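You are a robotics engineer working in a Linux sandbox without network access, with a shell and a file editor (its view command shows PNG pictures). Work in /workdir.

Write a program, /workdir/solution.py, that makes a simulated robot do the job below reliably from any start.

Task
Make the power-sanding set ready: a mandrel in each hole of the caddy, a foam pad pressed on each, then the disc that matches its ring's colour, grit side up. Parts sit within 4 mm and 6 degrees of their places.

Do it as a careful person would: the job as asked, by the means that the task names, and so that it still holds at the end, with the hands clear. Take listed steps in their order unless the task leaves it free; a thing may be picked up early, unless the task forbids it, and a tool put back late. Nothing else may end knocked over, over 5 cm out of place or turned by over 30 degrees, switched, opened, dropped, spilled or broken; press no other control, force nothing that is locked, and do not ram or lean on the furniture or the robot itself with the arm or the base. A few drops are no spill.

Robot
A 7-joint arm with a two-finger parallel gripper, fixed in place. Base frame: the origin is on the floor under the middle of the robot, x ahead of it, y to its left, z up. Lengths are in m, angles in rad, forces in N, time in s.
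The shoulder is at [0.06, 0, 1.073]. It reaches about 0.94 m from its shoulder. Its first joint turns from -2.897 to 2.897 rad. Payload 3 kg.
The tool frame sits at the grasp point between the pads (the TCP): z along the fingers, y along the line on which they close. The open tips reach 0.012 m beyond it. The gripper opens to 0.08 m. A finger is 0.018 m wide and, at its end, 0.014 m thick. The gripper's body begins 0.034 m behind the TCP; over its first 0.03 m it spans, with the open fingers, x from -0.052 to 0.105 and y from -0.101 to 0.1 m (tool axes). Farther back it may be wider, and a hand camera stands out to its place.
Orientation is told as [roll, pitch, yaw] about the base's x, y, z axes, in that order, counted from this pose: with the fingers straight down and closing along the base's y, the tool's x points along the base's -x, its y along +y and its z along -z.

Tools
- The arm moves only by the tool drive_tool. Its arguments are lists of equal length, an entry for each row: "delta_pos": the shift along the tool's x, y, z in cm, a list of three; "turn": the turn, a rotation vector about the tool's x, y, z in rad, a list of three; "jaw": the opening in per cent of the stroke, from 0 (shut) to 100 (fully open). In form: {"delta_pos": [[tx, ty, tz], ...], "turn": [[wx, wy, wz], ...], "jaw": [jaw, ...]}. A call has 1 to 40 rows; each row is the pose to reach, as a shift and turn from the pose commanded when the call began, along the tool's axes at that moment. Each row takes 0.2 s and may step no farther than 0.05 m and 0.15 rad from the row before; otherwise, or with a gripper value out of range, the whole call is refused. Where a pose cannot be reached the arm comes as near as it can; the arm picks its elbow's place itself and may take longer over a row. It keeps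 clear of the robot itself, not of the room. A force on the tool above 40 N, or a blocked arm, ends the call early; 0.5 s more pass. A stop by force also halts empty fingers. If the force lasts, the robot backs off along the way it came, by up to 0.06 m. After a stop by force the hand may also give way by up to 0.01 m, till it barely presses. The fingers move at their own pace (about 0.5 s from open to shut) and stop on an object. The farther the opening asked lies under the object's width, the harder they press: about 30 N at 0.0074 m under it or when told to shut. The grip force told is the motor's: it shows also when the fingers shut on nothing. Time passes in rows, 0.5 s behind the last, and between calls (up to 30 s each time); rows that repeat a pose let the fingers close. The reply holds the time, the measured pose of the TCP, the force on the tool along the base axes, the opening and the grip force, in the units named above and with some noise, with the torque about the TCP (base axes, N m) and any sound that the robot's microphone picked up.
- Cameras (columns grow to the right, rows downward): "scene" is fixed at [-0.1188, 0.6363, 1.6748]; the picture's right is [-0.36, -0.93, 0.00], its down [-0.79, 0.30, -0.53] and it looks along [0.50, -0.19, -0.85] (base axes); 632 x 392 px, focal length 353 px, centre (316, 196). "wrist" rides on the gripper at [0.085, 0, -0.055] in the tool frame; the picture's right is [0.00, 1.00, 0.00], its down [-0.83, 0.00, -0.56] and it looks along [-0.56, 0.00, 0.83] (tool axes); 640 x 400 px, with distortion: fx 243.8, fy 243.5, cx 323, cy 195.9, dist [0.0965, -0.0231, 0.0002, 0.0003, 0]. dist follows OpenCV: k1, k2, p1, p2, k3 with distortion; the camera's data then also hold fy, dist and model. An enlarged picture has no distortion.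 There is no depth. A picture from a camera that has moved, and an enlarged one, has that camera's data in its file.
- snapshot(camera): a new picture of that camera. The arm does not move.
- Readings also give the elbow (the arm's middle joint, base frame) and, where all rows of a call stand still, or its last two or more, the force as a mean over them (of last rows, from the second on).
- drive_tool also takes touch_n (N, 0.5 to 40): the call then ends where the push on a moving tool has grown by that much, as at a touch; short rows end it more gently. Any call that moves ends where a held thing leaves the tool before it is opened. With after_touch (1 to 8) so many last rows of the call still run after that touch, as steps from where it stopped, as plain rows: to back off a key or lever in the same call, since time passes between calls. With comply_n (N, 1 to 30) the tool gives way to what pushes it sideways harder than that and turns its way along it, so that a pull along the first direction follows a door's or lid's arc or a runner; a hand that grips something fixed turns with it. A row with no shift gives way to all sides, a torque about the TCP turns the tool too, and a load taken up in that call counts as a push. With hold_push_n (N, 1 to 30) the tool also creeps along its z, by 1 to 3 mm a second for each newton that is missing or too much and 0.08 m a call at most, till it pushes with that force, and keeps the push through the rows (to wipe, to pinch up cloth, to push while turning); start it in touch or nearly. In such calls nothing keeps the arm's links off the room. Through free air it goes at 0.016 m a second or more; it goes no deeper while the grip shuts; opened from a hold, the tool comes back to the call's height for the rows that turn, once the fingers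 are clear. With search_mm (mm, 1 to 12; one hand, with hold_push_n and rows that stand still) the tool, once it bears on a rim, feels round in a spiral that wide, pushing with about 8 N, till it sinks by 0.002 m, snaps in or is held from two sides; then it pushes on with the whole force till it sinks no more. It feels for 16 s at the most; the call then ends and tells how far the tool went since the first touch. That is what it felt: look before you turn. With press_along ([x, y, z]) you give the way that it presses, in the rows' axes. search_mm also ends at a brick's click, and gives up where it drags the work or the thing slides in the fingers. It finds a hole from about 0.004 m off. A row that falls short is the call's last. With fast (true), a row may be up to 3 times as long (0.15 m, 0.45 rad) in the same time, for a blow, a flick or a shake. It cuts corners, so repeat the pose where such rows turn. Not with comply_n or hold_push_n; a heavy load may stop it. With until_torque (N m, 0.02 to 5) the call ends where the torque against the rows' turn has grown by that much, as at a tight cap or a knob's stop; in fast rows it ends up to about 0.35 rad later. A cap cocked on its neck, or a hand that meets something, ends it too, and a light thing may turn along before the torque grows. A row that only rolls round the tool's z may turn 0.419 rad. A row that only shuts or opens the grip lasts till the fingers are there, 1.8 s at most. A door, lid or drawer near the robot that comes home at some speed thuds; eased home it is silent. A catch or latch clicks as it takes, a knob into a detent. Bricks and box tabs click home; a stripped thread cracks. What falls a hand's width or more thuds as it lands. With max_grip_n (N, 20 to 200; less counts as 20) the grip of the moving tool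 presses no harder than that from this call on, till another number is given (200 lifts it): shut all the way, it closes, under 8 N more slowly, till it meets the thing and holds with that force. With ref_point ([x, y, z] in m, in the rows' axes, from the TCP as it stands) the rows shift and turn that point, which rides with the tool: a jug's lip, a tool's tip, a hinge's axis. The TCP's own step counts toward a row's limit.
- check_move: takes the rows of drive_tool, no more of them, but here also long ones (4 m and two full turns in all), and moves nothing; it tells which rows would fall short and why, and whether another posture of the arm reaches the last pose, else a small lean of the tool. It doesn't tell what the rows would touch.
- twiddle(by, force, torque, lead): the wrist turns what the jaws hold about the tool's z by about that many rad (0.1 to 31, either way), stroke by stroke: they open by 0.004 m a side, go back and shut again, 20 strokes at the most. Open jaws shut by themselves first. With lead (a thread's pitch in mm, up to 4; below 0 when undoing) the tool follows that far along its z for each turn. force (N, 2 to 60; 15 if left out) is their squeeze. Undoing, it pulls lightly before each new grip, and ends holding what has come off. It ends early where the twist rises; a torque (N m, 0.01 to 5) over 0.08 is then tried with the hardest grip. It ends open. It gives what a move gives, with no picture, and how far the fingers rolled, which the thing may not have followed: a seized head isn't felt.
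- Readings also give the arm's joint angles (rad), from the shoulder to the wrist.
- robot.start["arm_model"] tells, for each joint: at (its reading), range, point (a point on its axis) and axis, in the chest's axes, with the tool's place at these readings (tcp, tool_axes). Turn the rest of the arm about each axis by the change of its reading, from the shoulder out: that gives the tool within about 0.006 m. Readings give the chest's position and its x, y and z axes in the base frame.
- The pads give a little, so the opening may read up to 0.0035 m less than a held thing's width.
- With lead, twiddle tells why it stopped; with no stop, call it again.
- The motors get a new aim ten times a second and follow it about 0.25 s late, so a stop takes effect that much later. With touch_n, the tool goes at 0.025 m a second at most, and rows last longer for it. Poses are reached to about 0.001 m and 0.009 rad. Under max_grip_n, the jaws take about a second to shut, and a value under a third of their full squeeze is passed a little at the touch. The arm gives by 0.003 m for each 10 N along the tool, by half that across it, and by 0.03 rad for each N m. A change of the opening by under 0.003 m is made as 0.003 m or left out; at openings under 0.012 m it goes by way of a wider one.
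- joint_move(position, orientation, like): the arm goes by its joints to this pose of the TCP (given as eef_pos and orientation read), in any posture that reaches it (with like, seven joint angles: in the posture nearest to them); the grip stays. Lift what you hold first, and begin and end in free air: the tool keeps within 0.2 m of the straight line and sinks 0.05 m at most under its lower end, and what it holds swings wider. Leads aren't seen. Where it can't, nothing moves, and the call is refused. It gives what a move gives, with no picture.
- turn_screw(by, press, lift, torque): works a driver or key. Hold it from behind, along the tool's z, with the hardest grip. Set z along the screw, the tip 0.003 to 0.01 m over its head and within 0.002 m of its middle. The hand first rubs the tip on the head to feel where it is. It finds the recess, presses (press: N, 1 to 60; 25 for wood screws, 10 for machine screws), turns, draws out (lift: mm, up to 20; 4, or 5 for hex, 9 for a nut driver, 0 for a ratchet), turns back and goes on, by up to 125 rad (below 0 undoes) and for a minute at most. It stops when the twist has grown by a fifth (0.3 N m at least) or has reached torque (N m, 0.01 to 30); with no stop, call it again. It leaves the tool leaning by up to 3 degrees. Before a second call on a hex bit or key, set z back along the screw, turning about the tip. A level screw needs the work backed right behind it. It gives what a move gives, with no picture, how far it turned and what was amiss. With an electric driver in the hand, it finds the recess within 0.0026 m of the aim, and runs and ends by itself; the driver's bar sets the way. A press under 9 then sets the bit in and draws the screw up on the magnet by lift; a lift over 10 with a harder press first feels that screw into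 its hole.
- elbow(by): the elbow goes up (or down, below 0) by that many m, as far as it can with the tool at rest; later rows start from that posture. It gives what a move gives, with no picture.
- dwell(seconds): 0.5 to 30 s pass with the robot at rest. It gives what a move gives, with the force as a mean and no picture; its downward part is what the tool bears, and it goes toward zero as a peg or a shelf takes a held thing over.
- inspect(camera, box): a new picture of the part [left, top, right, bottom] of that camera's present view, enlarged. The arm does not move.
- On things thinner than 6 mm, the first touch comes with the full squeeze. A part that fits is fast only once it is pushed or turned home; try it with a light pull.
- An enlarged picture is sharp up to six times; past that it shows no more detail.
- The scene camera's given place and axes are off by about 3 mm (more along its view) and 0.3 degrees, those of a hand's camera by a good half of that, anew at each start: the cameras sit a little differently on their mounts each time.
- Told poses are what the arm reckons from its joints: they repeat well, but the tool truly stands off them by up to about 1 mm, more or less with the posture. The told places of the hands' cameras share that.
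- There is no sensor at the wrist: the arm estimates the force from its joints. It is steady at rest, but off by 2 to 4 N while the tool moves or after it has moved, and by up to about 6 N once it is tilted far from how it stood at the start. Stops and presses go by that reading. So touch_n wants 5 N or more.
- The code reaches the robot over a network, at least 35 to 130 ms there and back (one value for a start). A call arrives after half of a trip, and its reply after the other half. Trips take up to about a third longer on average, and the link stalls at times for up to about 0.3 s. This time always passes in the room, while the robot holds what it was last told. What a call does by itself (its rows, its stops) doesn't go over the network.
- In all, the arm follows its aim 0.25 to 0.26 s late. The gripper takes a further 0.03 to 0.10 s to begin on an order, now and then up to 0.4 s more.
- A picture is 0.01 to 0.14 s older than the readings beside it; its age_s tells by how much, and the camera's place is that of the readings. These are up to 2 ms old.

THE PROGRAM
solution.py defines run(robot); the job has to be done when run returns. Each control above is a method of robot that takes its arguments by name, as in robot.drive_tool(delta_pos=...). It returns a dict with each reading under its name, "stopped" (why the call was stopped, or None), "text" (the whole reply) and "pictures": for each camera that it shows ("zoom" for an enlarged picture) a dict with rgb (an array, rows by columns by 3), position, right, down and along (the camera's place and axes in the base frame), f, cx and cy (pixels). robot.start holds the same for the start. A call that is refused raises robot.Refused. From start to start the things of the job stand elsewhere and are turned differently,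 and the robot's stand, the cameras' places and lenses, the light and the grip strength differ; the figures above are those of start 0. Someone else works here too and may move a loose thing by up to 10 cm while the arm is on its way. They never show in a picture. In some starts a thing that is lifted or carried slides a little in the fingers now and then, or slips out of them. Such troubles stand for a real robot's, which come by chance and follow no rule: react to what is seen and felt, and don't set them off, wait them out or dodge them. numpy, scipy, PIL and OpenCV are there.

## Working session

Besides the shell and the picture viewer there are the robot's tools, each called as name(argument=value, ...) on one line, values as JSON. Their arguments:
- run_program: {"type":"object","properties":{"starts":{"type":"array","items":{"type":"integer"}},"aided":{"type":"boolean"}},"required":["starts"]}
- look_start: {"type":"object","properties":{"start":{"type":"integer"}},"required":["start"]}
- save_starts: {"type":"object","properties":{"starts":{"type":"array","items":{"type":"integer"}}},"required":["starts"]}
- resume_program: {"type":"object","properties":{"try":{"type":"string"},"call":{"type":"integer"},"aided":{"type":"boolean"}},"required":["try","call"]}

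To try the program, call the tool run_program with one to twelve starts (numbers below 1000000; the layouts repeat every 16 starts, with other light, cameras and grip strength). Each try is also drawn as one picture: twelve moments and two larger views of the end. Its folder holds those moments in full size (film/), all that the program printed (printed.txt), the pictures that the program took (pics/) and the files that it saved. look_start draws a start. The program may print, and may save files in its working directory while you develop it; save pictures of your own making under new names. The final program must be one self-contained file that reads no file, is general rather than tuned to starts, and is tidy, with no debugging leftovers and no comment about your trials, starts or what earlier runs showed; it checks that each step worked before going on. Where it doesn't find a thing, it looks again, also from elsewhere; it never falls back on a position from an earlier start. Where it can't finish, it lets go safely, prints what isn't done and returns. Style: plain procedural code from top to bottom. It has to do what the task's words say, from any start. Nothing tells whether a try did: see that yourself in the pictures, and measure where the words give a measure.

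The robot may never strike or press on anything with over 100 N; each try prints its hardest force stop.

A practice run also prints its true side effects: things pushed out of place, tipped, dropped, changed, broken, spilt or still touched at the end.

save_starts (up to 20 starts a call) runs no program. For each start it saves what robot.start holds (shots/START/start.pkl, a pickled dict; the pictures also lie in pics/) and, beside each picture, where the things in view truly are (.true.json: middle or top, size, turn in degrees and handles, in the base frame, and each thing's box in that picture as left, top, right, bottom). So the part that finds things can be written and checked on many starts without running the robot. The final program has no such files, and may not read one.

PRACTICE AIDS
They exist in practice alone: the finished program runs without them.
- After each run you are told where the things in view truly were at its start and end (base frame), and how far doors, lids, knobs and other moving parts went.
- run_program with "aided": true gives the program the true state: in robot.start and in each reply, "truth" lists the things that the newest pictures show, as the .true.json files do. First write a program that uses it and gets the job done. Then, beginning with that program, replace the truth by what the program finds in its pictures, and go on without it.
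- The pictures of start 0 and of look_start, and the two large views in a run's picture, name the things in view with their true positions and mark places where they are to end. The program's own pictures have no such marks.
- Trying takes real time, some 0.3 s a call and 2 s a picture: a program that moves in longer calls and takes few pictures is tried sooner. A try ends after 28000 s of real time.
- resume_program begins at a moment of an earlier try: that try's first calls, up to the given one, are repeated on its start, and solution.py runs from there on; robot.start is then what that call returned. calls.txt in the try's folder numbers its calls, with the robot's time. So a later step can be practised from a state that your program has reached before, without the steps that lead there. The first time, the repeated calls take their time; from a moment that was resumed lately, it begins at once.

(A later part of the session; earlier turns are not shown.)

```bash
cd /workdir && cat src/c_find.py src/d_move.py
```

```text
# ---------------------------------------------------------------- finding things

def block(centre, yaw=0.0, half=(0.0, 0.0), radius=0.0, slope=0.0):
    """Something that stands on the table: a rounded rectangle about centre, which lies in its top."""
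    return Record(centre=np.array(centre), yaw=yaw, half=np.array(half), radius=radius, slope=slope)


def block_around(cells, grid):
    """The smallest rectangular block that holds these cells of a grid."""
    centre, size, angle = cv2.minAreaRect(np.float32(grid[cells][:, :2]))
    return block([*centre, grid[0, 0, 2]], np.radians(angle), np.array(size) / 2)


def gaps_to(thing, points):
    """How far each point stays clear of a block."""
    local = (points - thing.centre) @ turn(thing.yaw * UP)
    x, y = np.abs(local[..., 0]) - thing.half[0], np.abs(local[..., 1]) - thing.half[1]
    beside = np.hypot(np.maximum(x, 0), np.maximum(y, 0)) + np.minimum(np.maximum(x, y), 0) - thing.radius
    return np.maximum(beside, (local[..., 2] - thing.slope * local[..., 1]) / np.hypot(1, thing.slope))


def blobs(mask, least):
    """The connected pieces of a mask that have at least so many cells."""
    count, labels, stats, _ = cv2.connectedComponentsWithStats(np.uint8(mask))
    return [labels == label for label in range(1, count) if stats[label, cv2.CC_STAT_AREA] >= least]


def colour_masks(job, view, grid):
    """Sorts the cells of a level grid by the colour that the view shows there, judged against the table's."""
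    rgb, seen = from_above(view, grid)
    hue, saturation, value = cv2.split(cv2.cvtColor(rgb, cv2.COLOR_RGB2HSV))
    around = level_grid(np.array([*view.eye[:2], job.table]), 0.5, 0.01)
    rgb, usable = from_above(view, around)
    hsv = cv2.cvtColor(rgb, cv2.COLOR_RGB2HSV)[usable & (gaps_to(caddy_block(job), around) > 0.02)]
    wooden = hsv[(hue_gap(hsv[:, 0], WOOD_HUE) < 12) & (hsv[:, 1] > 0.2) & (hsv[:, 1] < 0.5) & (hsv[:, 2] > 0.2)]
    wood = np.median(wooden, axis=0) if len(wooden) > 20 else (WOOD_HUE, 0.4, 0.5)
    light = value / wood[2]
    masks = {name: (hue_gap(hue, middle) < 18) & (saturation > 0.3) & (light > 0.5) for name, middle in HUES.items()}
    masks["yellow"] &= (hue > wood[0] + 7) & (saturation > 0.5)
    masks["white"] = (saturation < 0.14) & (light > 1.15)
    masks["pale"] = (saturation < 0.16) & (light > 0.9)
    masks["black"] = (saturation < 0.18) & (light < 0.42)
    masks["dim"] = (saturation < 0.1) & (light < 0.6)
    masks["orange"] = (hue_gap(hue, wood[0]) < 7) & (saturation > wood[1] + 0.1) & (light > 0.6)
    masks["wood"] = (hue_gap(hue, wood[0]) < 12) & (saturation > 0.2) & (light > 0.8)
    masks["mat"] = (hue_gap(hue, MAT_HUE) < 70) & (saturation > 0.03) & (saturation < 0.3) & (np.abs(light - 0.65) < 0.3)
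    return {name: mask & seen for name, mask in masks.items()}


def caddy_block(job):
    return block(job.caddy[:3], job.caddy[3], CADDY_HALF)


def read_rings(views, pose):
    """The colours of the caddy's rings, and the white balance that the white one gives."""
    circles = hole_places(pose)[:, None] + 0.6 * RING_RADIUS * spokes(UP, 24)
    samples = np.hstack([sample(view.rgb, project(view, circles)) for view in views])
    shown = np.hstack([is_clear(view, project(view, circles)) for view in views])
    rgb = np.array([np.median(ring[seen] if seen.any() else ring, axis=0) for ring, seen in zip(samples, shown)])
    white = rgb[np.argmax(rgb.min(1))]
    gain = white.mean() / white
    hue, saturation, _ = cv2.cvtColor(np.float32([rgb * gain]), cv2.COLOR_RGB2HSV)[0].T
    costs = [hue_gap(hue, middle) + 90 * (saturation < 0.15) for middle in HUES.values()] + [200 * saturation]
    _, order = linear_sum_assignment(np.transpose(costs))
    return [COLOURS[index] for index in order], gain


def vote(job, views, height, colour, rivals):
    """A level grid round the caddy, and the cells that more views show in this colour than in a rival one."""
    grid = level_grid(np.array([*job.caddy[:2], job.table + height]), 0.7, CELL)
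    masks = [colour_masks(job, view, grid) for view in views]
    return grid, sum(np.int32(mask[colour]) - sum(mask[rival] for rival in rivals) for mask in masks) > 0


def find_card(job, views):
    """The instruction card, found by its lower edge, as a sloping block; None if it doesn't show."""
    grid, paper = vote(job, views, 0.0, "pale", ["wood"])
    paper = np.float32(tidy(paper, cv2.MORPH_CLOSE, 2))
    offsets = level_grid(np.zeros(3), 80 * CELL, CELL)
    ahead = azimuth(job.caddy)
    best = (0.5, None, None)
    for yaw in ahead + np.radians(np.arange(-75, 75, 1.5)):
        along, back = np.abs(offsets @ heading(yaw - np.pi / 2)), offsets @ heading(yaw)
        inside = (along < CARD_WIDTH / 2) & (back >= 0) & (back < 0.01)
        outside = (along < CARD_WIDTH / 2 + 0.02) & (np.abs(back) < 0.01) & ~inside
        scores = cv2.filter2D(paper, -1, inside / inside.sum() - 1.5 * outside / outside.sum())
        if scores.max() > best[0]:
            best = (scores.max(), yaw, grid.reshape(-1, 3)[np.argmax(scores)])
    _, yaw, foot = best
    if foot is None:
        return None
    middle = foot + (CARD_LEAN * heading(yaw) + CARD_HEIGHT * UP) / 2
    return block(middle, yaw - np.pi / 2, [CARD_WIDTH / 2 + 0.005, CARD_LEAN / 2], 0.0, CARD_HEIGHT / CARD_LEAN)


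def card_corners(card):
    corners = box_corners([*-card.half, 0], [*card.half, 0])
    corners[:, 2] = card.slope * corners[:, 1]
    return corners @ turn(card.yaw * UP).T + card.centre


def find_trays(job, views):
    """Blocks for the trays and for the wooden racks in them."""
    grid, mat = vote(job, views, TRAY_HEIGHT, "mat", ["wood"])
    mat = tidy(tidy(mat, cv2.MORPH_OPEN, 2), cv2.MORPH_CLOSE, 0.035 / CELL)
    trays = [block_around(cells, grid) for cells in blobs(mat, 0.015 / CELL ** 2)]
    trays = [tray for tray in trays if tray.half.max() < 0.22]
    grid, wood = vote(job, views, RACK_HEIGHT, "wood", ["mat"])
    racks = []
    for tray in trays:
        inside = gaps_to(tray, grid - UP) < -0.008
        bars = [block_around(cells, grid) for cells in blobs(tidy(wood & inside, cv2.MORPH_OPEN, 3), 0.0012 / CELL ** 2)]
        racks += [bar for bar in bars if bar.half.min() < 0.021 and bar.half.max() > 1.5 * bar.half.min()]
        tray.half += 0.005
    return trays + racks


def find_table(job, views):
    """The outline of the table's top, as far as the views show it."""
    grid, wood = vote(job, views, 0.0, "wood", ["black"])
    wood = tidy(tidy(wood, cv2.MORPH_OPEN, 3), cv2.MORPH_CLOSE, 0.03 / CELL)
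    return cv2.convexHull(np.float32(grid[max(blobs(wood, 1), key=np.sum)][:, :2]))


def inside_table(job, point):
    """How far a point lies within the table's outline."""
    return cv2.pointPolygonTest(job.outline, (float(point[0]), float(point[1])), True)


def face_colour(view, part):
    """The colour of the face that a part turns to the camera."""
    hue, saturation, value = median_colour(view, middle_of(part) + 0.016 * spokes(part.axis, 24))
    if saturation < 0.24 or value < 0.15:
        return "black" if value < (0.28 if part.kind == "disc" else 0.42) else "white"
    return min([*HUES.items(), ("orange", WOOD_HUE)], key=lambda colour: hue_gap(hue, colour[1]))[0]


def fit_resting(job, views, part):
    """Fits a part, and marks the fit down if it sinks into the table or doesn't show the part's colour."""
    fit, view = fit_part(views, part), views[-1]
    sunk = job.table - part_points(fit)[:, 2].min() - 0.025 * np.linalg.norm(view.eye - fit.top)
    face = middle_of(fit) + np.linspace(0.004, 0.022, 4)[:, None, None] * spokes(fit.axis, 16)
    filled = has_colour(sample(view.rgb, project(view, face)), part.colour).mean()
    fit.colour, fit.share = part.colour, fit.share - 15 * max(sunk, 0) - max(0.7 - filled, 0)
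    fit.trust = fit.share - np.linalg.norm(view.eye - fit.top)
    return fit


def measure_part(job, views, part):
    """Fits a part from where it is believed to be, and searches all postures if that fits badly."""
    def fit_from(middle, axis):
        return fit_resting(job, views, Record(**vars(part_at(part.kind, middle, axis)), colour=part.colour))

    best = fit_resting(job, views, part)
    if best.share < 0.85:
        guesses = search_part(views[-1], part.colour, middle_of(part), job.table + np.array([0.003, 0.085]))
        found = max((fit_from(middle_of(guess), guess.axis) for guess in guesses), key=lambda fit: fit.share)
        middle, sight = middle_of(found), unit(views[-1].eye - middle_of(found))
        mirrored = found.axis - 2 * (found.axis @ sight) * sight
        for fit in (fit_from(at_height(views[-1], middle, job.table + REST_HEIGHT[part.kind]), UP), fit_from(middle, UP),
                    found, fit_from(middle, mirrored if part.kind == "mandrel" else -mirrored)):
            if fit.share > best.share + 0.04:
                best = fit
    return best


def spot_parts(job, view, centre, half):
    """The parts that a view shows within a square about centre."""
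    step = 0.002
    grid = level_grid(np.array([*centre[:2], job.table + 0.025]), half, step)
    masks = colour_masks(job, view, grid)
    parts = []
    for colour, kind in [*KIND_OF.items(), ("dim", "mandrel")]:
        mask = tidy(masks[colour], cv2.MORPH_CLOSE, 1)
        depth = cv2.GaussianBlur(cv2.distanceTransform(np.uint8(mask), cv2.DIST_L2, 5) * step, (0, 0), 1.5)
        peaks = (depth == cv2.dilate(depth, disk(10))) & (depth > (0.008 if kind == "mandrel" else 0.011)) & (depth < 0.04)
        for point in grid[peaks]:
            hole = job.rings.index(colour) if kind == "disc" else None
            if (inside_table(job, point) < -0.03
                    or any(np.linalg.norm(at_height(view, middle_of(other), point[2]) - point) < 0.025 for other in parts)
                    or (kind == "disc" and len(job.stacks[hole]) < 2
                        and np.linalg.norm(at_height(view, point, job.caddy[2]) - hole_places(job.caddy)[hole]) < RING_RADIUS)):
                continue
            part = part_at(kind, at_height(view, point, job.table + REST_HEIGHT[kind]), UP)
            part.colour = "black" if colour == "dim" else colour
            part = (fit_resting if colour == "dim" else measure_part)(job, [view], part)
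            if (part.share > (0.75 if colour == "dim" else 0.6) and face_colour(view, part) == part.colour
                    and inside_table(job, middle_of(part)) > 0 and middle_of(part)[2] - job.table < 0.11
                    and all(np.linalg.norm(middle_of(part) - middle_of(other)) > 0.02 for other in parts)):
                parts.append(part)
    return parts


# ---------------------------------------------------------------- the hand and the room it needs

def hand_boxes(opening):
    """Boxes round the hand in the tool's frame, each with the spacing of its sample points: fingers first."""
    boxes = []
    for side in (-1, 1):
        inner = side * opening / 2
        boxes += [([-FINGER_HALF, inner, -0.008], [FINGER_HALF, inner + side * 0.014, FINGER_END], 0.007),
                  ([-0.012, inner, -0.034], [0.012, inner + side * 0.028, -0.008], 0.01)]
    return boxes + [([-0.054, -0.105, -0.11], [0.035, 0.105, -0.032], 0.02),
                    ([0.035, -0.028, -0.11], [0.11, 0.028, -0.031], 0.02),
                    ([-0.075, -0.1, -0.26], [0.075, 0.1, -0.11], 0.05)]


def hand_points(opening):
    points = []
    for low, high, spacing in hand_boxes(opening):
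        lines = [np.linspace(a, b, int(np.ceil(abs(b - a) / spacing)) + 1) for a, b in zip(low, high)]
        cloud = np.stack(np.meshgrid(*lines), -1).reshape(-1, 3)
        points.append(cloud[(np.isclose(cloud, low) | np.isclose(cloud, high)).any(1)])
    return np.vstack(points)


def fingertips(job):
    """Points along the inner edges of the fingers' ends, in the tool's frame."""
    half = job.reading["gripper_width"] / 2
    return np.array([[x, y, FINGER_END] for x in np.linspace(-FINGER_HALF, FINGER_HALF, 7) for y in (-half, half)])


def part_block(part):
    points = part_points(part)
    centre = (points.min(0) + points.max(0)) / 2
    return block([*centre[:2], points[:, 2].max()], radius=np.linalg.norm((points - centre)[:, :2], axis=1).max())


def obstacles(job, spare=()):
    """All that stands on the table, as blocks, but for the parts to spare."""
    parts = job.loose + [part for stack in job.stacks for part in stack]
    blocks = [block([0, 0, job.table], half=[2, 2]), *job.trays]
    if job.caddy is not None:
        blocks.append(caddy_block(job))
    blocks += [part_block(part) for part in parts if not any(part is other for other in spare)]
    if job.card:
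        blocks.append(block(job.card.centre + 0.015 * UP, job.card.yaw, job.card.half, 0.005, job.card.slope))
    return blocks


def clearances(blocks, points, positions, axes):
    """The gap between points on the hand and each block, for each pose of the hand: [block, pose]."""
    cloud = np.einsum("pij,nj->pni", axes, points) + positions[:, None]
    near = [thing for thing in blocks if gaps_to(thing, positions).min() < 0.3]
    return np.array([gaps_to(thing, cloud).min(1) for thing in near] + [np.ones(len(positions))])


def stretch_of(position, axes):
    """How far the wrist is from the shoulder with the tool at this pose."""
    wrist = position - 0.207 * axes[:, 2] - SHOULDER
    return np.hypot(wrist @ axes[:, 2], np.linalg.norm(np.cross(wrist, axes[:, 2])) - 0.088)


def coordinates(position, axes):
    """A pose as its position, its tilt and its yaw, which is counted within the wrist's range."""
    tilt = swing(-axes[:, 2])
    level = turn(-tilt) @ axes @ DOWN
    middle = azimuth(position) + WRIST_MIDDLE
    yaw = middle + (np.arctan2(level[1, 0], level[0, 0]) - middle + np.pi) % (2 * np.pi) - np.pi
    return np.array([*position, *tilt, yaw])


def pose_at(values):
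    return values[:3], turn(values[3:6]) @ turn(values[6] * UP) @ DOWN


def rotation_between(axes, other):
    return Rotation.from_matrix(axes.T @ other).as_rotvec()


def leaning(point, lean):
    """A grip: an upright thing with its top at this point of the tool's frame, the hand leaning against it."""
    return Record(top=np.array(point, float), axis=np.array([-np.sin(lean), 0.0, -np.cos(lean)]))


def best_pose(job, grip, top, axis, opening, blocks, prefer=None):
    """The hand's best pose that brings a grip onto top and axis, of all turns about that axis; None if none is."""
    upright = turn(-swing(DOWN @ grip.axis)) @ DOWN
    prefer = coordinates(job.position, job.axes)[6] - azimuth(job.position) if prefer is None else prefer
    options = []
    for spin in np.radians(np.arange(0, 360, 7.5)):
        axes = turn(swing(axis)) @ turn(spin * UP) @ upright
        position = top - axes @ grip.top
        yaw = coordinates(position, axes)[6] - azimuth(position)
        stretch = stretch_of(position, axes)
        failed = any(np.linalg.norm(position - other.position) < 0.03
                     and np.linalg.norm(rotation_between(axes, other.axes)) < 0.3 for other in job.out_of_reach)
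        if REACH[0] < stretch < REACH[1] and abs(yaw - WRIST_MIDDLE) < WRIST_RANGE and axes[2, 2] < -0.4 and not failed:
            cost = (np.exp((stretch - REACH[1]) / 0.005) + 0.08 * abs(yaw - prefer)
                    + 0.02 * (yaw - WRIST_MIDDLE) ** 2 + 8 * axes[2, 1] ** 2)
            options.append(Record(position=position, axes=axes, cost=cost))
    if not options:
        return None
    gaps = clearances(blocks, hand_points(opening), np.array([option.position for option in options]),
                      np.array([option.axes for option in options]))
    for option, crowding, gap in zip(options, 2 * np.exp(-np.maximum(gaps, -0.03) / 0.003).sum(0), gaps.min(0)):
        option.cost, option.gap = option.cost + crowding, gap
    best = min(options, key=lambda option: option.cost)
    return best if best.gap > -0.003 else None


# ---------------------------------------------------------------- moving

def note(job, reply):
    job.reading = reply
    job.position = np.array(reply["eef_pos"], float)
    job.axes = Rotation.from_euler("xyz", reply["orientation"]).as_matrix() @ DOWN


def rows_to(job, poses):
    return dict(delta_pos=[(100 * (position - job.position) @ job.axes).tolist() for position, _ in poses],
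                turn=[rotation_between(job.axes, axes).tolist() for _, axes in poses],
                jaw=[100 * job.jaw / STROKE] * len(poses))


def drive(job, poses, **options):
    """Runs the tool through these poses. Returns whether it went all the way."""
    for first in range(0, len(poses), 20):
        batch = poses[first:first + 20]
        note(job, job.robot.drive_tool(**rows_to(job, batch), **options))
        if job.reading["stopped"] or np.linalg.norm(job.position - batch[-1][0]) > 0.015:
            return False
    return True


def path_through(stations, step):
    """Poses that lead through stations, which are given as coordinates."""
    poses = []
    for start, end in zip(stations, stations[1:]):
        change = np.abs(end - start)
        count = int(np.ceil(max(np.linalg.norm(change[:3]) / step, (np.linalg.norm(change[3:6]) + change[6]) / 0.115)))
        poses += [pose_at(values) for values in np.linspace(start, end, count + 1)[1:]]
    return poses + [pose_at(stations[-1])]


def move(job, position, axes=None, step=0.04, **options):
    """Goes straight to a pose."""
    goal = coordinates(position, job.axes if axes is None else axes)
    return drive(job, path_through([coordinates(job.position, job.axes), goal], step), **options)


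def stay(job, rows=3, **options):
    """Keeps the pose that is commanded, for the jaws to move or for a steady reading of the force."""
    drive(job, [(job.position, job.axes)] * rows, **options)
    return np.array(job.reading.get("mean force", job.reading["force"]))


def set_jaw(job, *openings):
    """Takes the jaws through these openings, with the hand at rest."""
    job.jaw = openings[-1]
    rows = rows_to(job, [(job.position, job.axes)] * (len(openings) + 3))
    rows["jaw"][:len(openings)] = [100 * float(opening) / STROKE for opening in openings]
    note(job, job.robot.drive_tool(**rows))


def travel(job, position, axes):
    """Goes to a pose by the lowest way that is clear of everything. Returns whether the hand got there."""
    points = np.vstack([hand_points(job.jaw), part_points(job.held)]) if job.held else hand_points(job.jaw)
    blocks = obstacles(job) + [block([0, 0, job.table + 0.07], half=[2, 2])]
    ends = [coordinates(job.position, job.axes), coordinates(position, axes)]
    best = None
    for height, radius in [(height, radius) for height in (0.1, 0.12, 0.15, 0.19, 0.25, 0.33) for radius in (1, 0.7, 0.55)]:
        raised = [np.array([*end[:2], max(end[2], job.table + min(height, 0.15)), *end[3:]]) for end in ends]
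        drawn_in = [np.array([*end[:2], max(end[2], job.table + height), *end[3:]]) for end in ends]
        for end in drawn_in:
            end[:2] += (SHOULDER[:2] - end[:2]) * max(0, 1 - radius / np.linalg.norm(end[:2] - SHOULDER[:2]))
        stations = [raised[0], *drawn_in, raised[1]]
        way = path_through(stations, 0.025)
        gaps = clearances(blocks, points, np.array([pose[0] for pose in way]), np.array([pose[1] for pose in way]))
        margin = min(gaps.min() - 0.012, REACH[1] + 0.002 - max(stretch_of(*pose) for pose in way)) - 0.005 * height
        if best is None or margin > best[0]:
            best = margin, stations
        if margin > 0:
            break
    return drive(job, path_through([ends[0], *best[1], ends[1]], 0.04))


def rise(job, direction, radius=0.56, lean=-0.22):
    """Brings the hand high over the table, above everything on it."""
    position = np.array([*(SHOULDER + radius * heading(direction))[:2], job.table + 0.39])
    travel(job, position, turn(direction * UP) @ DOWN @ turn([0, -lean, 0]))


def mend_posture(job):
    """If the arm has wound itself round its first joint, unwinds it high over the table."""
    direction = azimuth(job.position)
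    if abs(job.reading["joint angles"][0] - direction) > 1.2:
        rise(job, direction)
        try:
            note(job, job.robot.joint_move(position=job.reading["eef_pos"], orientation=job.reading["orientation"],
                                           like=[direction, 0.2, 0.0, 1.6, 0.0, 1.5, 0.0]))
        except job.robot.Refused:
            pass


def can_reach(job, position, axes):
    return "would fall short" not in job.robot.check_move(**rows_to(job, [(position, axes)]))


# ---------------------------------------------------------------- looking

def hand_camera(job):
    """The hand's camera as it stands now, without a picture."""
    return Record(**{**vars(job.camera), "eye": job.position + job.axes @ job.camera.eye, "axes": job.camera.axes @ job.axes.T})


def look(job, point=None, size=0.048):
    """A picture from the hand's camera, enlarged round a point if one is given, with the fingers masked."""
    if point is None:
        reply = job.robot.snapshot(camera="wrist")
    else:
        camera = hand_camera(job)
        limit = np.array(camera.clear.shape[::-1])
        pixels = project(camera, point + size * spokes(unit(camera.eye - point), 12))
        low = np.clip(pixels.min(0), 0, limit - 60)
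        reply = job.robot.inspect(camera="wrist", box=np.int32([*low, *np.clip(pixels.max(0), low + 60, limit)]).tolist())
    picture = reply["pictures"]["wrist" if point is None else "zoom"]
    job.axes = Rotation.from_matrix(camera_axes(picture).T @ job.camera.axes).as_matrix()
    job.position = picture["position"] - job.axes @ job.camera.eye
    view = make_view(picture, job.gain, job.mount)
    for low, high, _ in hand_boxes(job.reading["gripper_width"])[:4]:
        hide(view, box_corners(low, high) @ job.axes.T + job.position)
    if job.card and point is None:
        hide(view, card_corners(job.card))
    return view


def without(view, parts):
    """A view with these parts masked."""
    view = Record(**{**vars(view), "clear": view.clear.copy()})
    for part in parts:
        hide(view, part_points(part))
    return view


def in_hand(job):
    """The held part, in the base frame, as a list: empty if there is none."""
    held = job.held
    return [Record(kind=held.kind, top=job.position + job.axes @ held.top, axis=job.axes @ held.axis)] if held else []


def look_from(job, point, distance, lean=0.0, prefer=None):
    """Brings the hand's camera over a point, with the point well clear of the fingers in its picture."""
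    ray = np.array([-np.sin(0.42), 0.0, np.cos(0.42)])
    for more in (0.0, 0.05, 0.1, 0.16):
        for change in (0.0, -0.3, 0.3, -0.6):
            grip = leaning(job.camera.eye + (distance + more) * ray, lean + change)
            pose = best_pose(job, grip, point, UP, job.jaw, obstacles(job), prefer)
            if pose and pose.gap > 0.015:
                return travel(job, pose.position, pose.axes)
    return False
```

```bash
cd /workdir && cat src/e_job.py
```

```text
# ---------------------------------------------------------------- getting to know the table

def overview(job, direction, radius=0.56, lean=-0.22):
    mend_posture(job)
    rise(job, direction, radius, lean)
    return look(job)


def locate_caddy(job):
    """The caddy's rough pose from the first pictures, else from a look round with the hand; or None."""
    centre, heights = SHOULDER + [0.4, 0.1, 0.0], np.arange(0.66, 0.92, 0.03)
    for camera in ("scene", "wrist"):
        pose, share = search_caddy(make_view(job.robot.start["pictures"][camera]), centre, 0.75, heights)
        if share > 0.7:
            return pose
    for direction in azimuth(job.position) + np.array([0, -0.6, -1.2, -1.8, 0.6, 1.2]):
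        pose, share = search_caddy(overview(job, np.clip(direction, -2, 2)), centre, 0.75, heights)
        if share > 0.7:
            return pose
    return None


def set_caddy(job, pose):
    job.caddy, job.table = pose, pose[2] - CADDY_HEIGHT


def follow_caddy(job, view):
    """Checks the caddy's place, and follows it with what stands on it if it has moved. Returns whether it was seen."""
    view = without(view, in_hand(job))

    def fit(pose):
        stacked = [Record(kind=kind, top=top_at(place, kind), axis=UP)
                   for place, stack in zip(hole_places(pose), job.stacks) for kind in KINDS[:len(stack)]]
        return fit_caddy([without(view, stacked)], pose, 0.005, 0.001)

    pose, share = fit(job.caddy)
    if share < 0.7:
        pose, share = fit(search_caddy(view, job.caddy, 0.3, [job.caddy[2]])[0])
    if share < 0.7:
        return False
    pose[2:] = job.caddy[2], job.caddy[3] + (pose[3] - job.caddy[3] + np.pi / 2) % np.pi - np.pi / 2
    shifts = hole_places(pose) - hole_places(job.caddy)
    if np.linalg.norm(shifts, axis=1).max() > 0.002:
        job.caddy = pose
        for shift, stack in zip(shifts, job.stacks):
            for part in stack:
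                part.top = part.top + shift
    return True


def take_stock(job, view, centre, half):
    """Brings the list of loose parts up to date with what a view shows."""
    for part in spot_parts(job, view, centre, half):
        middle = middle_of(part)
        seated = [other for stack in job.stacks for other in stack if other.kind == part.kind]
        if any(np.linalg.norm(at_height(view, middle, other.top[2]) - other.top) < 0.015 for other in seated):
            continue
        same = [other for other in job.loose if other.kind == part.kind and np.linalg.norm(middle_of(other) - middle) < 0.035]
        if not same:
            job.loose.append(part)
        elif part.trust > same[0].trust or (np.linalg.norm((middle_of(same[0]) - middle)[:2]) > 0.02 and part.share > 0.8):
            vars(same[0]).update(vars(part))


def survey(job):
    """Looks over the whole table, from other places each time, and lists the trays and the loose parts anew."""
    job.surveys += 1
    views = [overview(job, azimuth(job.caddy) + direction, radius, lean)
             for direction, radius, lean in STATIONS[(job.surveys - 1) % len(STATIONS)]]
    follow_caddy(job, views[0])
    if job.outline is None:
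        job.outline, job.trays = find_table(job, views), find_trays(job, views)
    job.loose = []
    for view in views:
        take_stock(job, view, view.eye, 0.4)


def look_round(job, point):
    """Looks for loose parts about a point, from nearby and from three sides."""
    mend_posture(job)
    for prefer in (-1.0, 0.9, 2.8):
        if look_from(job, np.array([*point[:2], job.caddy[2]]), 0.24, -0.15, prefer):
            take_stock(job, look(job), point, 0.25)


def study_table(job):
    """Finds the caddy, the colours of its rings, the card and the camera's true place. Returns whether it could."""
    pose = locate_caddy(job)
    if pose is None:
        return False
    set_caddy(job, pose)
    move(job, np.array([*job.position[:2], max(job.position[2], job.table + 0.36)]))
    ahead = azimuth(pose)
    view = overview(job, ahead, np.clip(np.linalg.norm((pose[:3] - SHOULDER)[:2]), 0.42, 0.56))
    pose, share = search_caddy(view, pose, 0.3, pose[2] + np.array([-0.03, 0.0, 0.03]))
    if share < 0.7:
        return False
    set_caddy(job, pose)
    job.gain = job.gain * read_rings([view], pose)[1]
    views = [look(job)]
    for direction, radius in ((0.0, 0.62), (0.0, 0.7), (0.45, 0.62), (-0.45, 0.62)):
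        views.append(overview(job, ahead + direction, radius))
        job.card = find_card(job, views)
        if job.card:
            break

    views = []
    for yaw, lean in ((-1.2, 0.0), (0.0, 0.25), (0.0, -0.45), (1.4, 0.0), (2.8, 0.0)):
        look_from(job, pose[:3], 0.25, lean, yaw)
        views.append(look(job))
    pose, mount, share = fit_mount(views, pose)
    if share < 0.8:
        return False
    set_caddy(job, pose)
    job.mount = mount
    job.rings, gain = read_rings(views, pose)
    job.gain = job.gain * gain
    return True


def forget(job, part):
    job.loose = [other for other in job.loose if other is not part]


# ---------------------------------------------------------------- picking up

def grip_for(kind, lean, style):
    """Where a part sits in the leaning hand: deep, shallow, or flat with the fingertips above its underside."""
    if style != "flat":
        grip = leaning([0, 0, GRIP_DEPTH[kind] if style == "deep" else 0.01], lean)
        depth = THICKNESS[kind] / 2
    else:
        grip = leaning([0.004 * np.sign(lean) if kind == "disc" else 0, 0, 0.008], lean)
        depth = (THICKNESS[kind] - (0.0022 if kind == "pad" else 0.001)
                 - (FINGER_END - grip.top[2]) * np.cos(lean) - (FINGER_HALF - abs(grip.top[0])) * abs(np.sin(lean)))
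    return Record(kind=kind, top=grip.top + depth * grip.axis, axis=grip.axis)


def grips_for(job, part):
    """The grips that suit the way in which a part rests, each with its cost, the cheapest first."""
    tilt = angle_between(part.axis, UP)
    if 0.45 < tilt < np.pi - 0.45:
        styles, leans = ["deep", "shallow"], [*LEANS, *STEEP_LEANS]
    elif tilt < 0.45 and (part.kind == "mandrel" or (part.kind == "disc" and 0.018 < part.top[2] - job.table < 0.03)):
        styles, leans = ["deep", "flat"], LEANS
    else:
        styles, leans = ["flat"], LEANS
    grips = []
    for rank, style in enumerate(styles):
        for lean in leans:
            upright = grip_for(part.kind, lean, style)
            for grip in [upright, part_at(part.kind, middle_of(upright), -upright.axis)][:1 + (tilt > 1)]:
                grip.cost = 1.5 * angle_between(grip.axis, -UP) ** 2 + 0.5 * rank
                if part_points(grip)[:, 2].min() > -0.031:
                    grips.append(grip)
    return sorted(grips, key=lambda grip: grip.cost)


def top_at(place, kind):
    """Where the top of a part belongs over the hole at this place."""
    return place + sum(RISE[other] for other in KINDS[:KINDS.index(kind) + 1]) * UP


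def seat_of(job, hole):
    """Where the top of the next part at a hole belongs."""
    stack = job.stacks[hole]
    return (stack[-1].top if stack else hole_places(job.caddy)[hole]) + RISE[KINDS[len(stack)]] * UP


def holes_for(job, part):
    """The holes that are ready for this part, the farthest first."""
    holes = [hole for hole, stack in enumerate(job.stacks)
             if len(stack) == KINDS.index(part.kind) and (part.kind != "disc" or job.rings[hole] == part.colour)]
    return sorted(holes, key=lambda hole: -np.linalg.norm(seat_of(job, hole) - SHOULDER))


def plan_placing(job, part, grip):
    """The best pose, with its hole, in which the hand can seat a part that it holds in this grip; or None."""
    poses = []
    for hole in holes_for(job, part):
        pose = best_pose(job, grip, seat_of(job, hole), UP, RELEASE, obstacles(job, [part, *job.stacks[hole]]))
        if pose:
            pose.hole, pose.cost = hole, pose.cost + job.misses[hole]
            poses.append(pose)
            if pose.cost < 0.4:
                break
    return min(poses, key=lambda pose: pose.cost, default=None)


def plan_grasp(job, part):
    """The best pose in which to take a part: if possible one that lets it be seated without a new grip. Or None."""
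    best = None
    for grip in grips_for(job, part):
        if best and grip.cost > best.cost:
            break
        grasp = best_pose(job, grip, part.top, part.axis, OPEN, obstacles(job, [part]))
        if grasp is None or (best and grip.cost + grasp.cost > best.cost):
            continue
        placing = plan_placing(job, part, grip)
        grasp.grip, grasp.cost = grip, grip.cost + grasp.cost + (placing.cost if placing else 8)
        if best is None or grasp.cost < best.cost:
            best = grasp
    return best


def remeasure(job, part, views):
    """Measures a loose part anew, by the last two views if they agree. Returns whether it is still there."""
    fit = measure_part(job, views[-2:], part)
    if fit.share < 0.75 and len(views) > 1:
        fit = max(fit, measure_part(job, views[-1:], part), key=lambda fit: fit.share)
    if fit.share < 0.6:
        return False
    vars(part).update(vars(fit))
    return True


def aligned(job, grip, top, axis):
    """The pose nearest to the hand's present one that brings a grip onto top and axis."""
    now = job.axes @ grip.axis
    side = np.cross(now, axis)
    axes = turn(side * angle_between(now, axis) / max(np.linalg.norm(side), 1e-9)) @ job.axes
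    return top - axes @ grip.top, axes


def grasp_holds(job, part, grasp):
    """Whether a planned grasp still suits the part as it was last measured."""
    position, axes = aligned(job, grasp.grip, part.top, part.axis)
    gap = clearances(obstacles(job, [part]), hand_points(OPEN), position[None], axes[None]).min()
    return (np.linalg.norm(position - grasp.position) < 0.02 and np.linalg.norm(rotation_between(axes, grasp.axes)) < 0.15
            and gap > min(grasp.gap, 0.002) - 0.002 and stretch_of(position, axes) < REACH[1] + 0.002)


def reach_for(job, part, views):
    """Brings the open fingers round a loose part, measuring it on the way down. Returns the grip, or None."""
    for _ in range(5):
        grasp = plan_grasp(job, part)
        if grasp is None:
            return None
        if not (travel(job, grasp.position + 0.05 * UP - 0.05 * grasp.axes[:, 2], grasp.axes)
                and can_reach(job, grasp.position, grasp.axes)):
            job.out_of_reach.append(grasp)
            mend_posture(job)
            continue
        for height in (0.03, 0.0):
            views.append(look(job, middle_of(part)))
            if not remeasure(job, part, views):
                forget(job, part)
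                return None
            if not grasp_holds(job, part, grasp):
                break
            position, axes = aligned(job, grasp.grip, part.top, part.axis)
            move(job, position + height * UP, axes, touch_n=8)
        else:
            seen = fit_part([look(job, middle_of(part))], part, 0.004, (0.004, 0.004, 0.001, 0.03, 0.03))
            if seen.share > 0.5 and np.linalg.norm(job.position - position) < 0.004:
                move(job, position + (seen.top - part.top) * [1, 1, 0], axes)
                return grasp.grip
            move(job, job.position + 0.06 * UP)
    return None


def is_holding(job):
    return job.reading["gripper_force"] > 2


def measure_held(job):
    """Measures how the part sits in the fingers. Returns whether it is still held."""
    part = in_hand(job)[0]
    view = look(job, middle_of(part), 0.038)
    part = in_hand(job)[0]
    across, width, spread = job.axes[:, 1], None, (0.0005, 0.0005, 0.003, 0.06, 0.03)
    if part.kind != "disc":
        width = job.reading["gripper_width"] + 0.0004 + 2e-5 * job.reading["gripper_force"]
        spread = (0.0006, 0.0005, 0.003, 0.05 if part.kind == "mandrel" else 0.01, 0.02)
    starts = [part_at(part.kind, middle_of(part), turn(roll * np.cross(across, part.axis)) @ part.axis)
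              for roll in ((0, -0.06, 0.06) if part.kind == "mandrel" else (0,))]
    best = max((fit_part([view], start, 0.003, spread, across, width) for start in starts), key=lambda fit: fit.share)
    if best.share < 0.85:
        stay(job, 2)
        aside = np.cross(across, unit(part.top - view.eye))
        for shift, tilt in [(shift, tilt) for tilt in (0, -0.2, 0.2, -0.45, 0.45) for shift in (0, -0.003, 0.003)]:
            start = part_at(part.kind, middle_of(part) + shift * aside, turn(tilt * across) @ part.axis)
            fit = fit_part([view], start, 0.004, (0.002, 0.0005, 0.004, spread[3], 0.1), across, width)
            if fit.share > best.share + 0.06:
                best = fit
    if best.share > 0.45:
        job.held.top, job.held.axis = (best.top - job.position) @ job.axes, best.axis @ job.axes
    return is_holding(job)


def pick_up(job, part, views):
    """Takes a loose part and lifts it. Returns whether the fingers closed on it."""
    grip = reach_for(job, part, views)
    if grip is None:
        return False
    set_jaw(job, GRIP[part.kind])
    if not is_holding(job):
        let_go(job)
        return False
    forget(job, part)
    job.held = Record(kind=part.kind, colour=part.colour, top=grip.top, axis=grip.axis)
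    move(job, job.position + 0.06 * UP, step=0.02)
    return True


def let_go(job):
    job.held = None
    set_jaw(job, *np.arange(RELEASE, job.jaw + 0.003, -0.004)[::-1], RELEASE)
    move(job, job.position + 0.05 * UP, step=0.025)
    job.jaw = OPEN


def free_spot(job):
    """A place on the bare table, within easy reach, that has room all round."""
    spots = level_grid(np.array([*job.position[:2], job.table]), 0.6, 0.02).reshape(-1, 3)
    spots = spots[np.abs(np.linalg.norm((spots - SHOULDER)[:, :2], axis=1) - 0.6) < 0.15]
    room = np.min([gaps_to(thing, spots - UP) for thing in obstacles(job)[1:]]
                  + [[inside_table(job, spot) - 0.03 for spot in spots]], axis=0)
    return spots[np.argmax(np.minimum(room, 0.1) - 0.05 * np.linalg.norm(spots - job.position, axis=1))]


def set_aside(job):
    """Sets the held part down on a free spot, as nearly upright as the hand can turn it, and lets go."""
    spot = free_spot(job) + 0.001 * UP
    points = np.vstack([part_points(job.held), fingertips(job)])
    grips = [leaning(np.zeros(3), lean) for lean in np.radians(np.arange(-60, 50, 2))]
    for grip in sorted(grips, key=lambda grip: angle_between(grip.axis, job.held.axis)):
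        grip.top = points[np.argmin(points @ grip.axis)]
        pose = best_pose(job, grip, spot, UP, RELEASE, obstacles(job))
        if pose and pose.gap > 0 and travel(job, pose.position + 0.04 * UP, pose.axes):
            move(job, pose.position, pose.axes, 0.01, touch_n=6)
            break
        if not is_holding(job):
            break
    let_go(job)


# ---------------------------------------------------------------- seating

def measure_seat(job, hole):
    """Where the held part's top belongs at a hole, by a close look at the ring or the topmost part; or None."""
    stack, place = job.stacks[hole], hole_places(job.caddy)[hole]
    view = look(job, stack[-1].top if stack else place, 0.05)
    view = without(view, in_hand(job))
    if stack:
        fit = fit_part([view], Record(kind=stack[-1].kind, top=stack[-1].top, axis=UP), 0.003, (0.004, 0.004, 0.0015, 0.02, 0.02))
        place, share = fit.top - (stack[-1].top - stack[0].top) * [0.5, 0.5, 0], fit.share
    else:
        place, share = fit_edges([view], lambda values, _: ring_edges([values]), place,
                                 [0.005, 0.005, 0.0015], np.geomspace(0.005, 0.0005, 7))
    return place + RISE[KINDS[len(stack)]] * UP if share > 0.5 else None


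def lower_mandrel(job, position, axes):
    """Puts the held mandrel's shank into the hole under it, feeling for the hole if it bears on the rim.

    Returns whether the shank is in.
    """
    entry = position + (SHANK - 0.005) * UP
    free = stay(job, 2)
    move(job, entry, axes, 0.004)
    if stay(job, 2)[2] - free[2] > 4.5 or job.position[2] > entry[2] + 0.0012:
        move(job, job.position + 0.002 * UP)
        stay(job, 4, hold_push_n=8, search_mm=5, press_along=(-UP @ job.axes).tolist())
    if job.position[2] < entry[2] + 0.002:
        move(job, np.array([*job.position[:2], position[2] - 0.001]), step=0.005, touch_n=10)
    return job.position[2] < entry[2] - 0.005


def lower_flat(job, position, axes, top):
    """Sets a pad or a disc down, but keeps the fingertips off the face that it is to rest on."""
    tips = fingertips(job) @ axes.T + position - top
    room = tips[np.linalg.norm(tips[:, :2], axis=1) < 0.027, 2].min(initial=1.0) + RISE[job.held.kind]
    move(job, position + max(-0.001, 0.0005 - room) * UP, axes, 0.002, touch_n=6)


def seat(job):
    """Carries the held part to its place and sets it down there. Returns the hole, or None."""
    lift = (SHANK if job.held.kind == "mandrel" else 0.0) * UP
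    for _ in range(4):
        pose = measure_held(job) and plan_placing(job, job.held, job.held)
        if not pose:
            return None
        arrived = travel(job, pose.position + lift + 0.03 * UP - 0.055 * pose.axes[:, 2], pose.axes)
        if not is_holding(job):
            return None
        if job.reading["stopped"]:
            continue
        if not (arrived and can_reach(job, pose.position, pose.axes)):
            job.out_of_reach.append(pose)
            continue
        planned = seat_of(job, pose.hole)
        if not follow_caddy(job, look(job)):
            look_from(job, job.caddy[:3], 0.3)
            follow_caddy(job, look(job))
            continue
        if np.linalg.norm(seat_of(job, pose.hole) - planned) > 0.015:
            continue
        top = measure_seat(job, pose.hole)
        if top is None:
            job.misses[pose.hole] += 1
            continue
        for height in (0.014, 0.007):
            if not measure_held(job):
                return None
            position, axes = aligned(job, job.held, top, UP)
            move(job, position + lift + height * UP, axes, 0.025)
        if job.held.kind != "mandrel":
            lower_flat(job, position, axes, top)
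            return pose.hole
        move(job, position + lift + 0.003 * UP, axes)
        if lower_mandrel(job, position, axes):
            return pose.hole
        move(job, np.array([*job.position[:2], position[2] + SHANK + 0.02]), step=0.01)
    return None


def is_seated(job, hole, part):
    """Measures a part at a hole, from elsewhere too if in doubt. Returns whether it sits straight in its place."""
    place = top_at(hole_places(job.caddy)[hole], part.kind)
    for prefer in (None, 0.0, 1.6):
        if prefer is not None:
            look_from(job, place, 0.16, 0.0, prefer)
            follow_caddy(job, look(job))
            place = top_at(hole_places(job.caddy)[hole], part.kind)
        view = look(job, place)
        fit = fit_part([view], Record(kind=part.kind, top=place, axis=UP), 0.004, (0.004, 0.004, 0.003, 0.05, 0.05))
        if (fit.share > 0.6 and face_colour(view, fit) == part.colour and np.linalg.norm((fit.top - place)[:2]) < 0.003
                and abs(fit.top[2] - place[2]) < 0.003 and angle_between(fit.axis, UP) < np.radians(4.5)):
            part.top, part.axis = fit.top, fit.axis
            return True
    return False


def press(job, hole):
    """Presses the topmost part at a hole with the shut fingertips. Returns whether the full push was felt."""
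    part = job.stacks[hole][-1]
    for lean in LEANS[:7]:
        grip = leaning([0, 0, FINGER_END], lean)
        pose = best_pose(job, grip, part.top - 0.001 * UP, UP, 0.0, obstacles(job, job.stacks[hole]))
        if pose and pose.cost < 1.5:
            break
    else:
        return False
    pose.position += FINGER_HALF * abs(np.sin(lean)) * UP
    job.jaw = 0.0
    travel(job, pose.position + 0.035 * UP, pose.axes)
    move(job, pose.position + 0.007 * UP, pose.axes)
    free = stay(job, 3)
    move(job, pose.position, pose.axes, 0.004)
    stay(job, 14, hold_push_n=PRESS + float(np.clip(free[2], -2, 5)), press_along=(-UP @ job.axes).tolist())
    push, sunk = stay(job, 3)[2] - free[2], pose.position[2] - job.position[2]
    move(job, pose.position + 0.01 * UP, step=0.002)
    job.jaw = OPEN
    move(job, pose.position + 0.07 * UP, step=0.02)
    return push > 0.8 * PRESS and abs(sunk) < 0.004


def make_fast(job, hole, part):
    """Checks a part that lies at a hole and presses it on. Returns whether it is in its place and fast."""
    if not is_seated(job, hole, part):
        return False
    forget(job, part)
    job.stacks[hole].append(part)
    if part.kind == "mandrel" or (any(press(job, hole) for _ in range(3)) and is_seated(job, hole, part)):
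        return True
    job.stacks[hole].pop()
    return False


def fit_one(job, part):
    """Takes one loose part to its place, makes it fast and checks it."""
    job.attempts.append(middle_of(part))
    mend_posture(job)
    look_from(job, middle_of(part), 0.19)
    take_stock(job, look(job), part.top, 0.18)
    views = [look(job, middle_of(part), 0.055)]
    if not remeasure(job, part, views):
        forget(job, part)
        return
    for hole in holes_for(job, part):
        if np.linalg.norm(seat_of(job, hole) - part.top) < 0.005 and make_fast(job, hole, part):
            return
    if not pick_up(job, part, views):
        return
    hole = seat(job)
    if hole is None and is_holding(job):
        set_aside(job)
    else:
        let_go(job)
    if hole is None or not make_fast(job, hole, part):
        look_round(job, job.position)


def next_part(job, kind):
    """The loose part to take next: one that lies on the caddy, then those that need room for a leaning hand."""
    def rank(part):
        tries = sum(np.linalg.norm(place - middle_of(part)) < 0.02 for place in job.attempts)
        awkward = angle_between(part.axis, UP) + 5 * max(0.0, np.linalg.norm((part.top - SHOULDER)[:2]) - 0.77)
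        return tries, gaps_to(caddy_block(job), part.top - UP) > 0, -awkward if awkward > 0.15 else np.linalg.norm(part.top - job.caddy[:3])

    parts = [part for part in job.loose if part.kind == kind and holes_for(job, part) and rank(part)[0] < 4]
    return min(parts, key=rank, default=None)


def fit_all(job, kind):
    """Fits parts of one kind until no hole is ready for one, or until none can be found."""
    searches = 0
    while any(len(stack) == KINDS.index(kind) for stack in job.stacks) and searches < 4 and len(job.attempts) < 80:
        part = next_part(job, kind)
        if part is not None:
            fit_one(job, part)
            continue
        if searches % 2:
            look_round(job, job.caddy[:3])
        else:
            survey(job)
        searches += 1


def check_stacks(job):
    """Looks at the top of every stack once more, and strikes off what is no longer in its place."""
    for hole, stack in enumerate(job.stacks):
        if stack and look_from(job, stack[-1].top, 0.16) and not is_seated(job, hole, stack[-1]):
            stack.pop()


def run(robot):
    job = Record(robot=robot, jaw=OPEN, held=None, gain=1.0, mount=np.zeros(6), table=robot.start["eef_pos"][2] - 0.3,
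                 caddy=None, card=None, outline=None, trays=[], loose=[], stacks=[[] for _ in HOLES],
                 misses=[0 for _ in HOLES], out_of_reach=[], attempts=[], surveys=0)
    note(job, robot.start)
    job.camera = make_view(robot.start["pictures"]["wrist"])
    job.camera.eye, job.camera.axes = (job.camera.eye - job.position) @ job.axes, job.camera.axes @ job.axes
    if not any(study_table(job) for _ in range(3)):
        print("Not done: the caddy was not found.")
        return
    survey(job)
    for _ in range(2):
        for kind in KINDS:
            fit_all(job, kind)
        check_stacks(job)
        if all(len(stack) == len(KINDS) for stack in job.stacks):
            break
    rise(job, azimuth(job.caddy))
    for colour, stack in zip(job.rings, job.stacks):
        if len(stack) < len(KINDS):
            print(f"Not done: the {colour} ring lacks its {', '.join(KINDS[len(stack):])}.")
```

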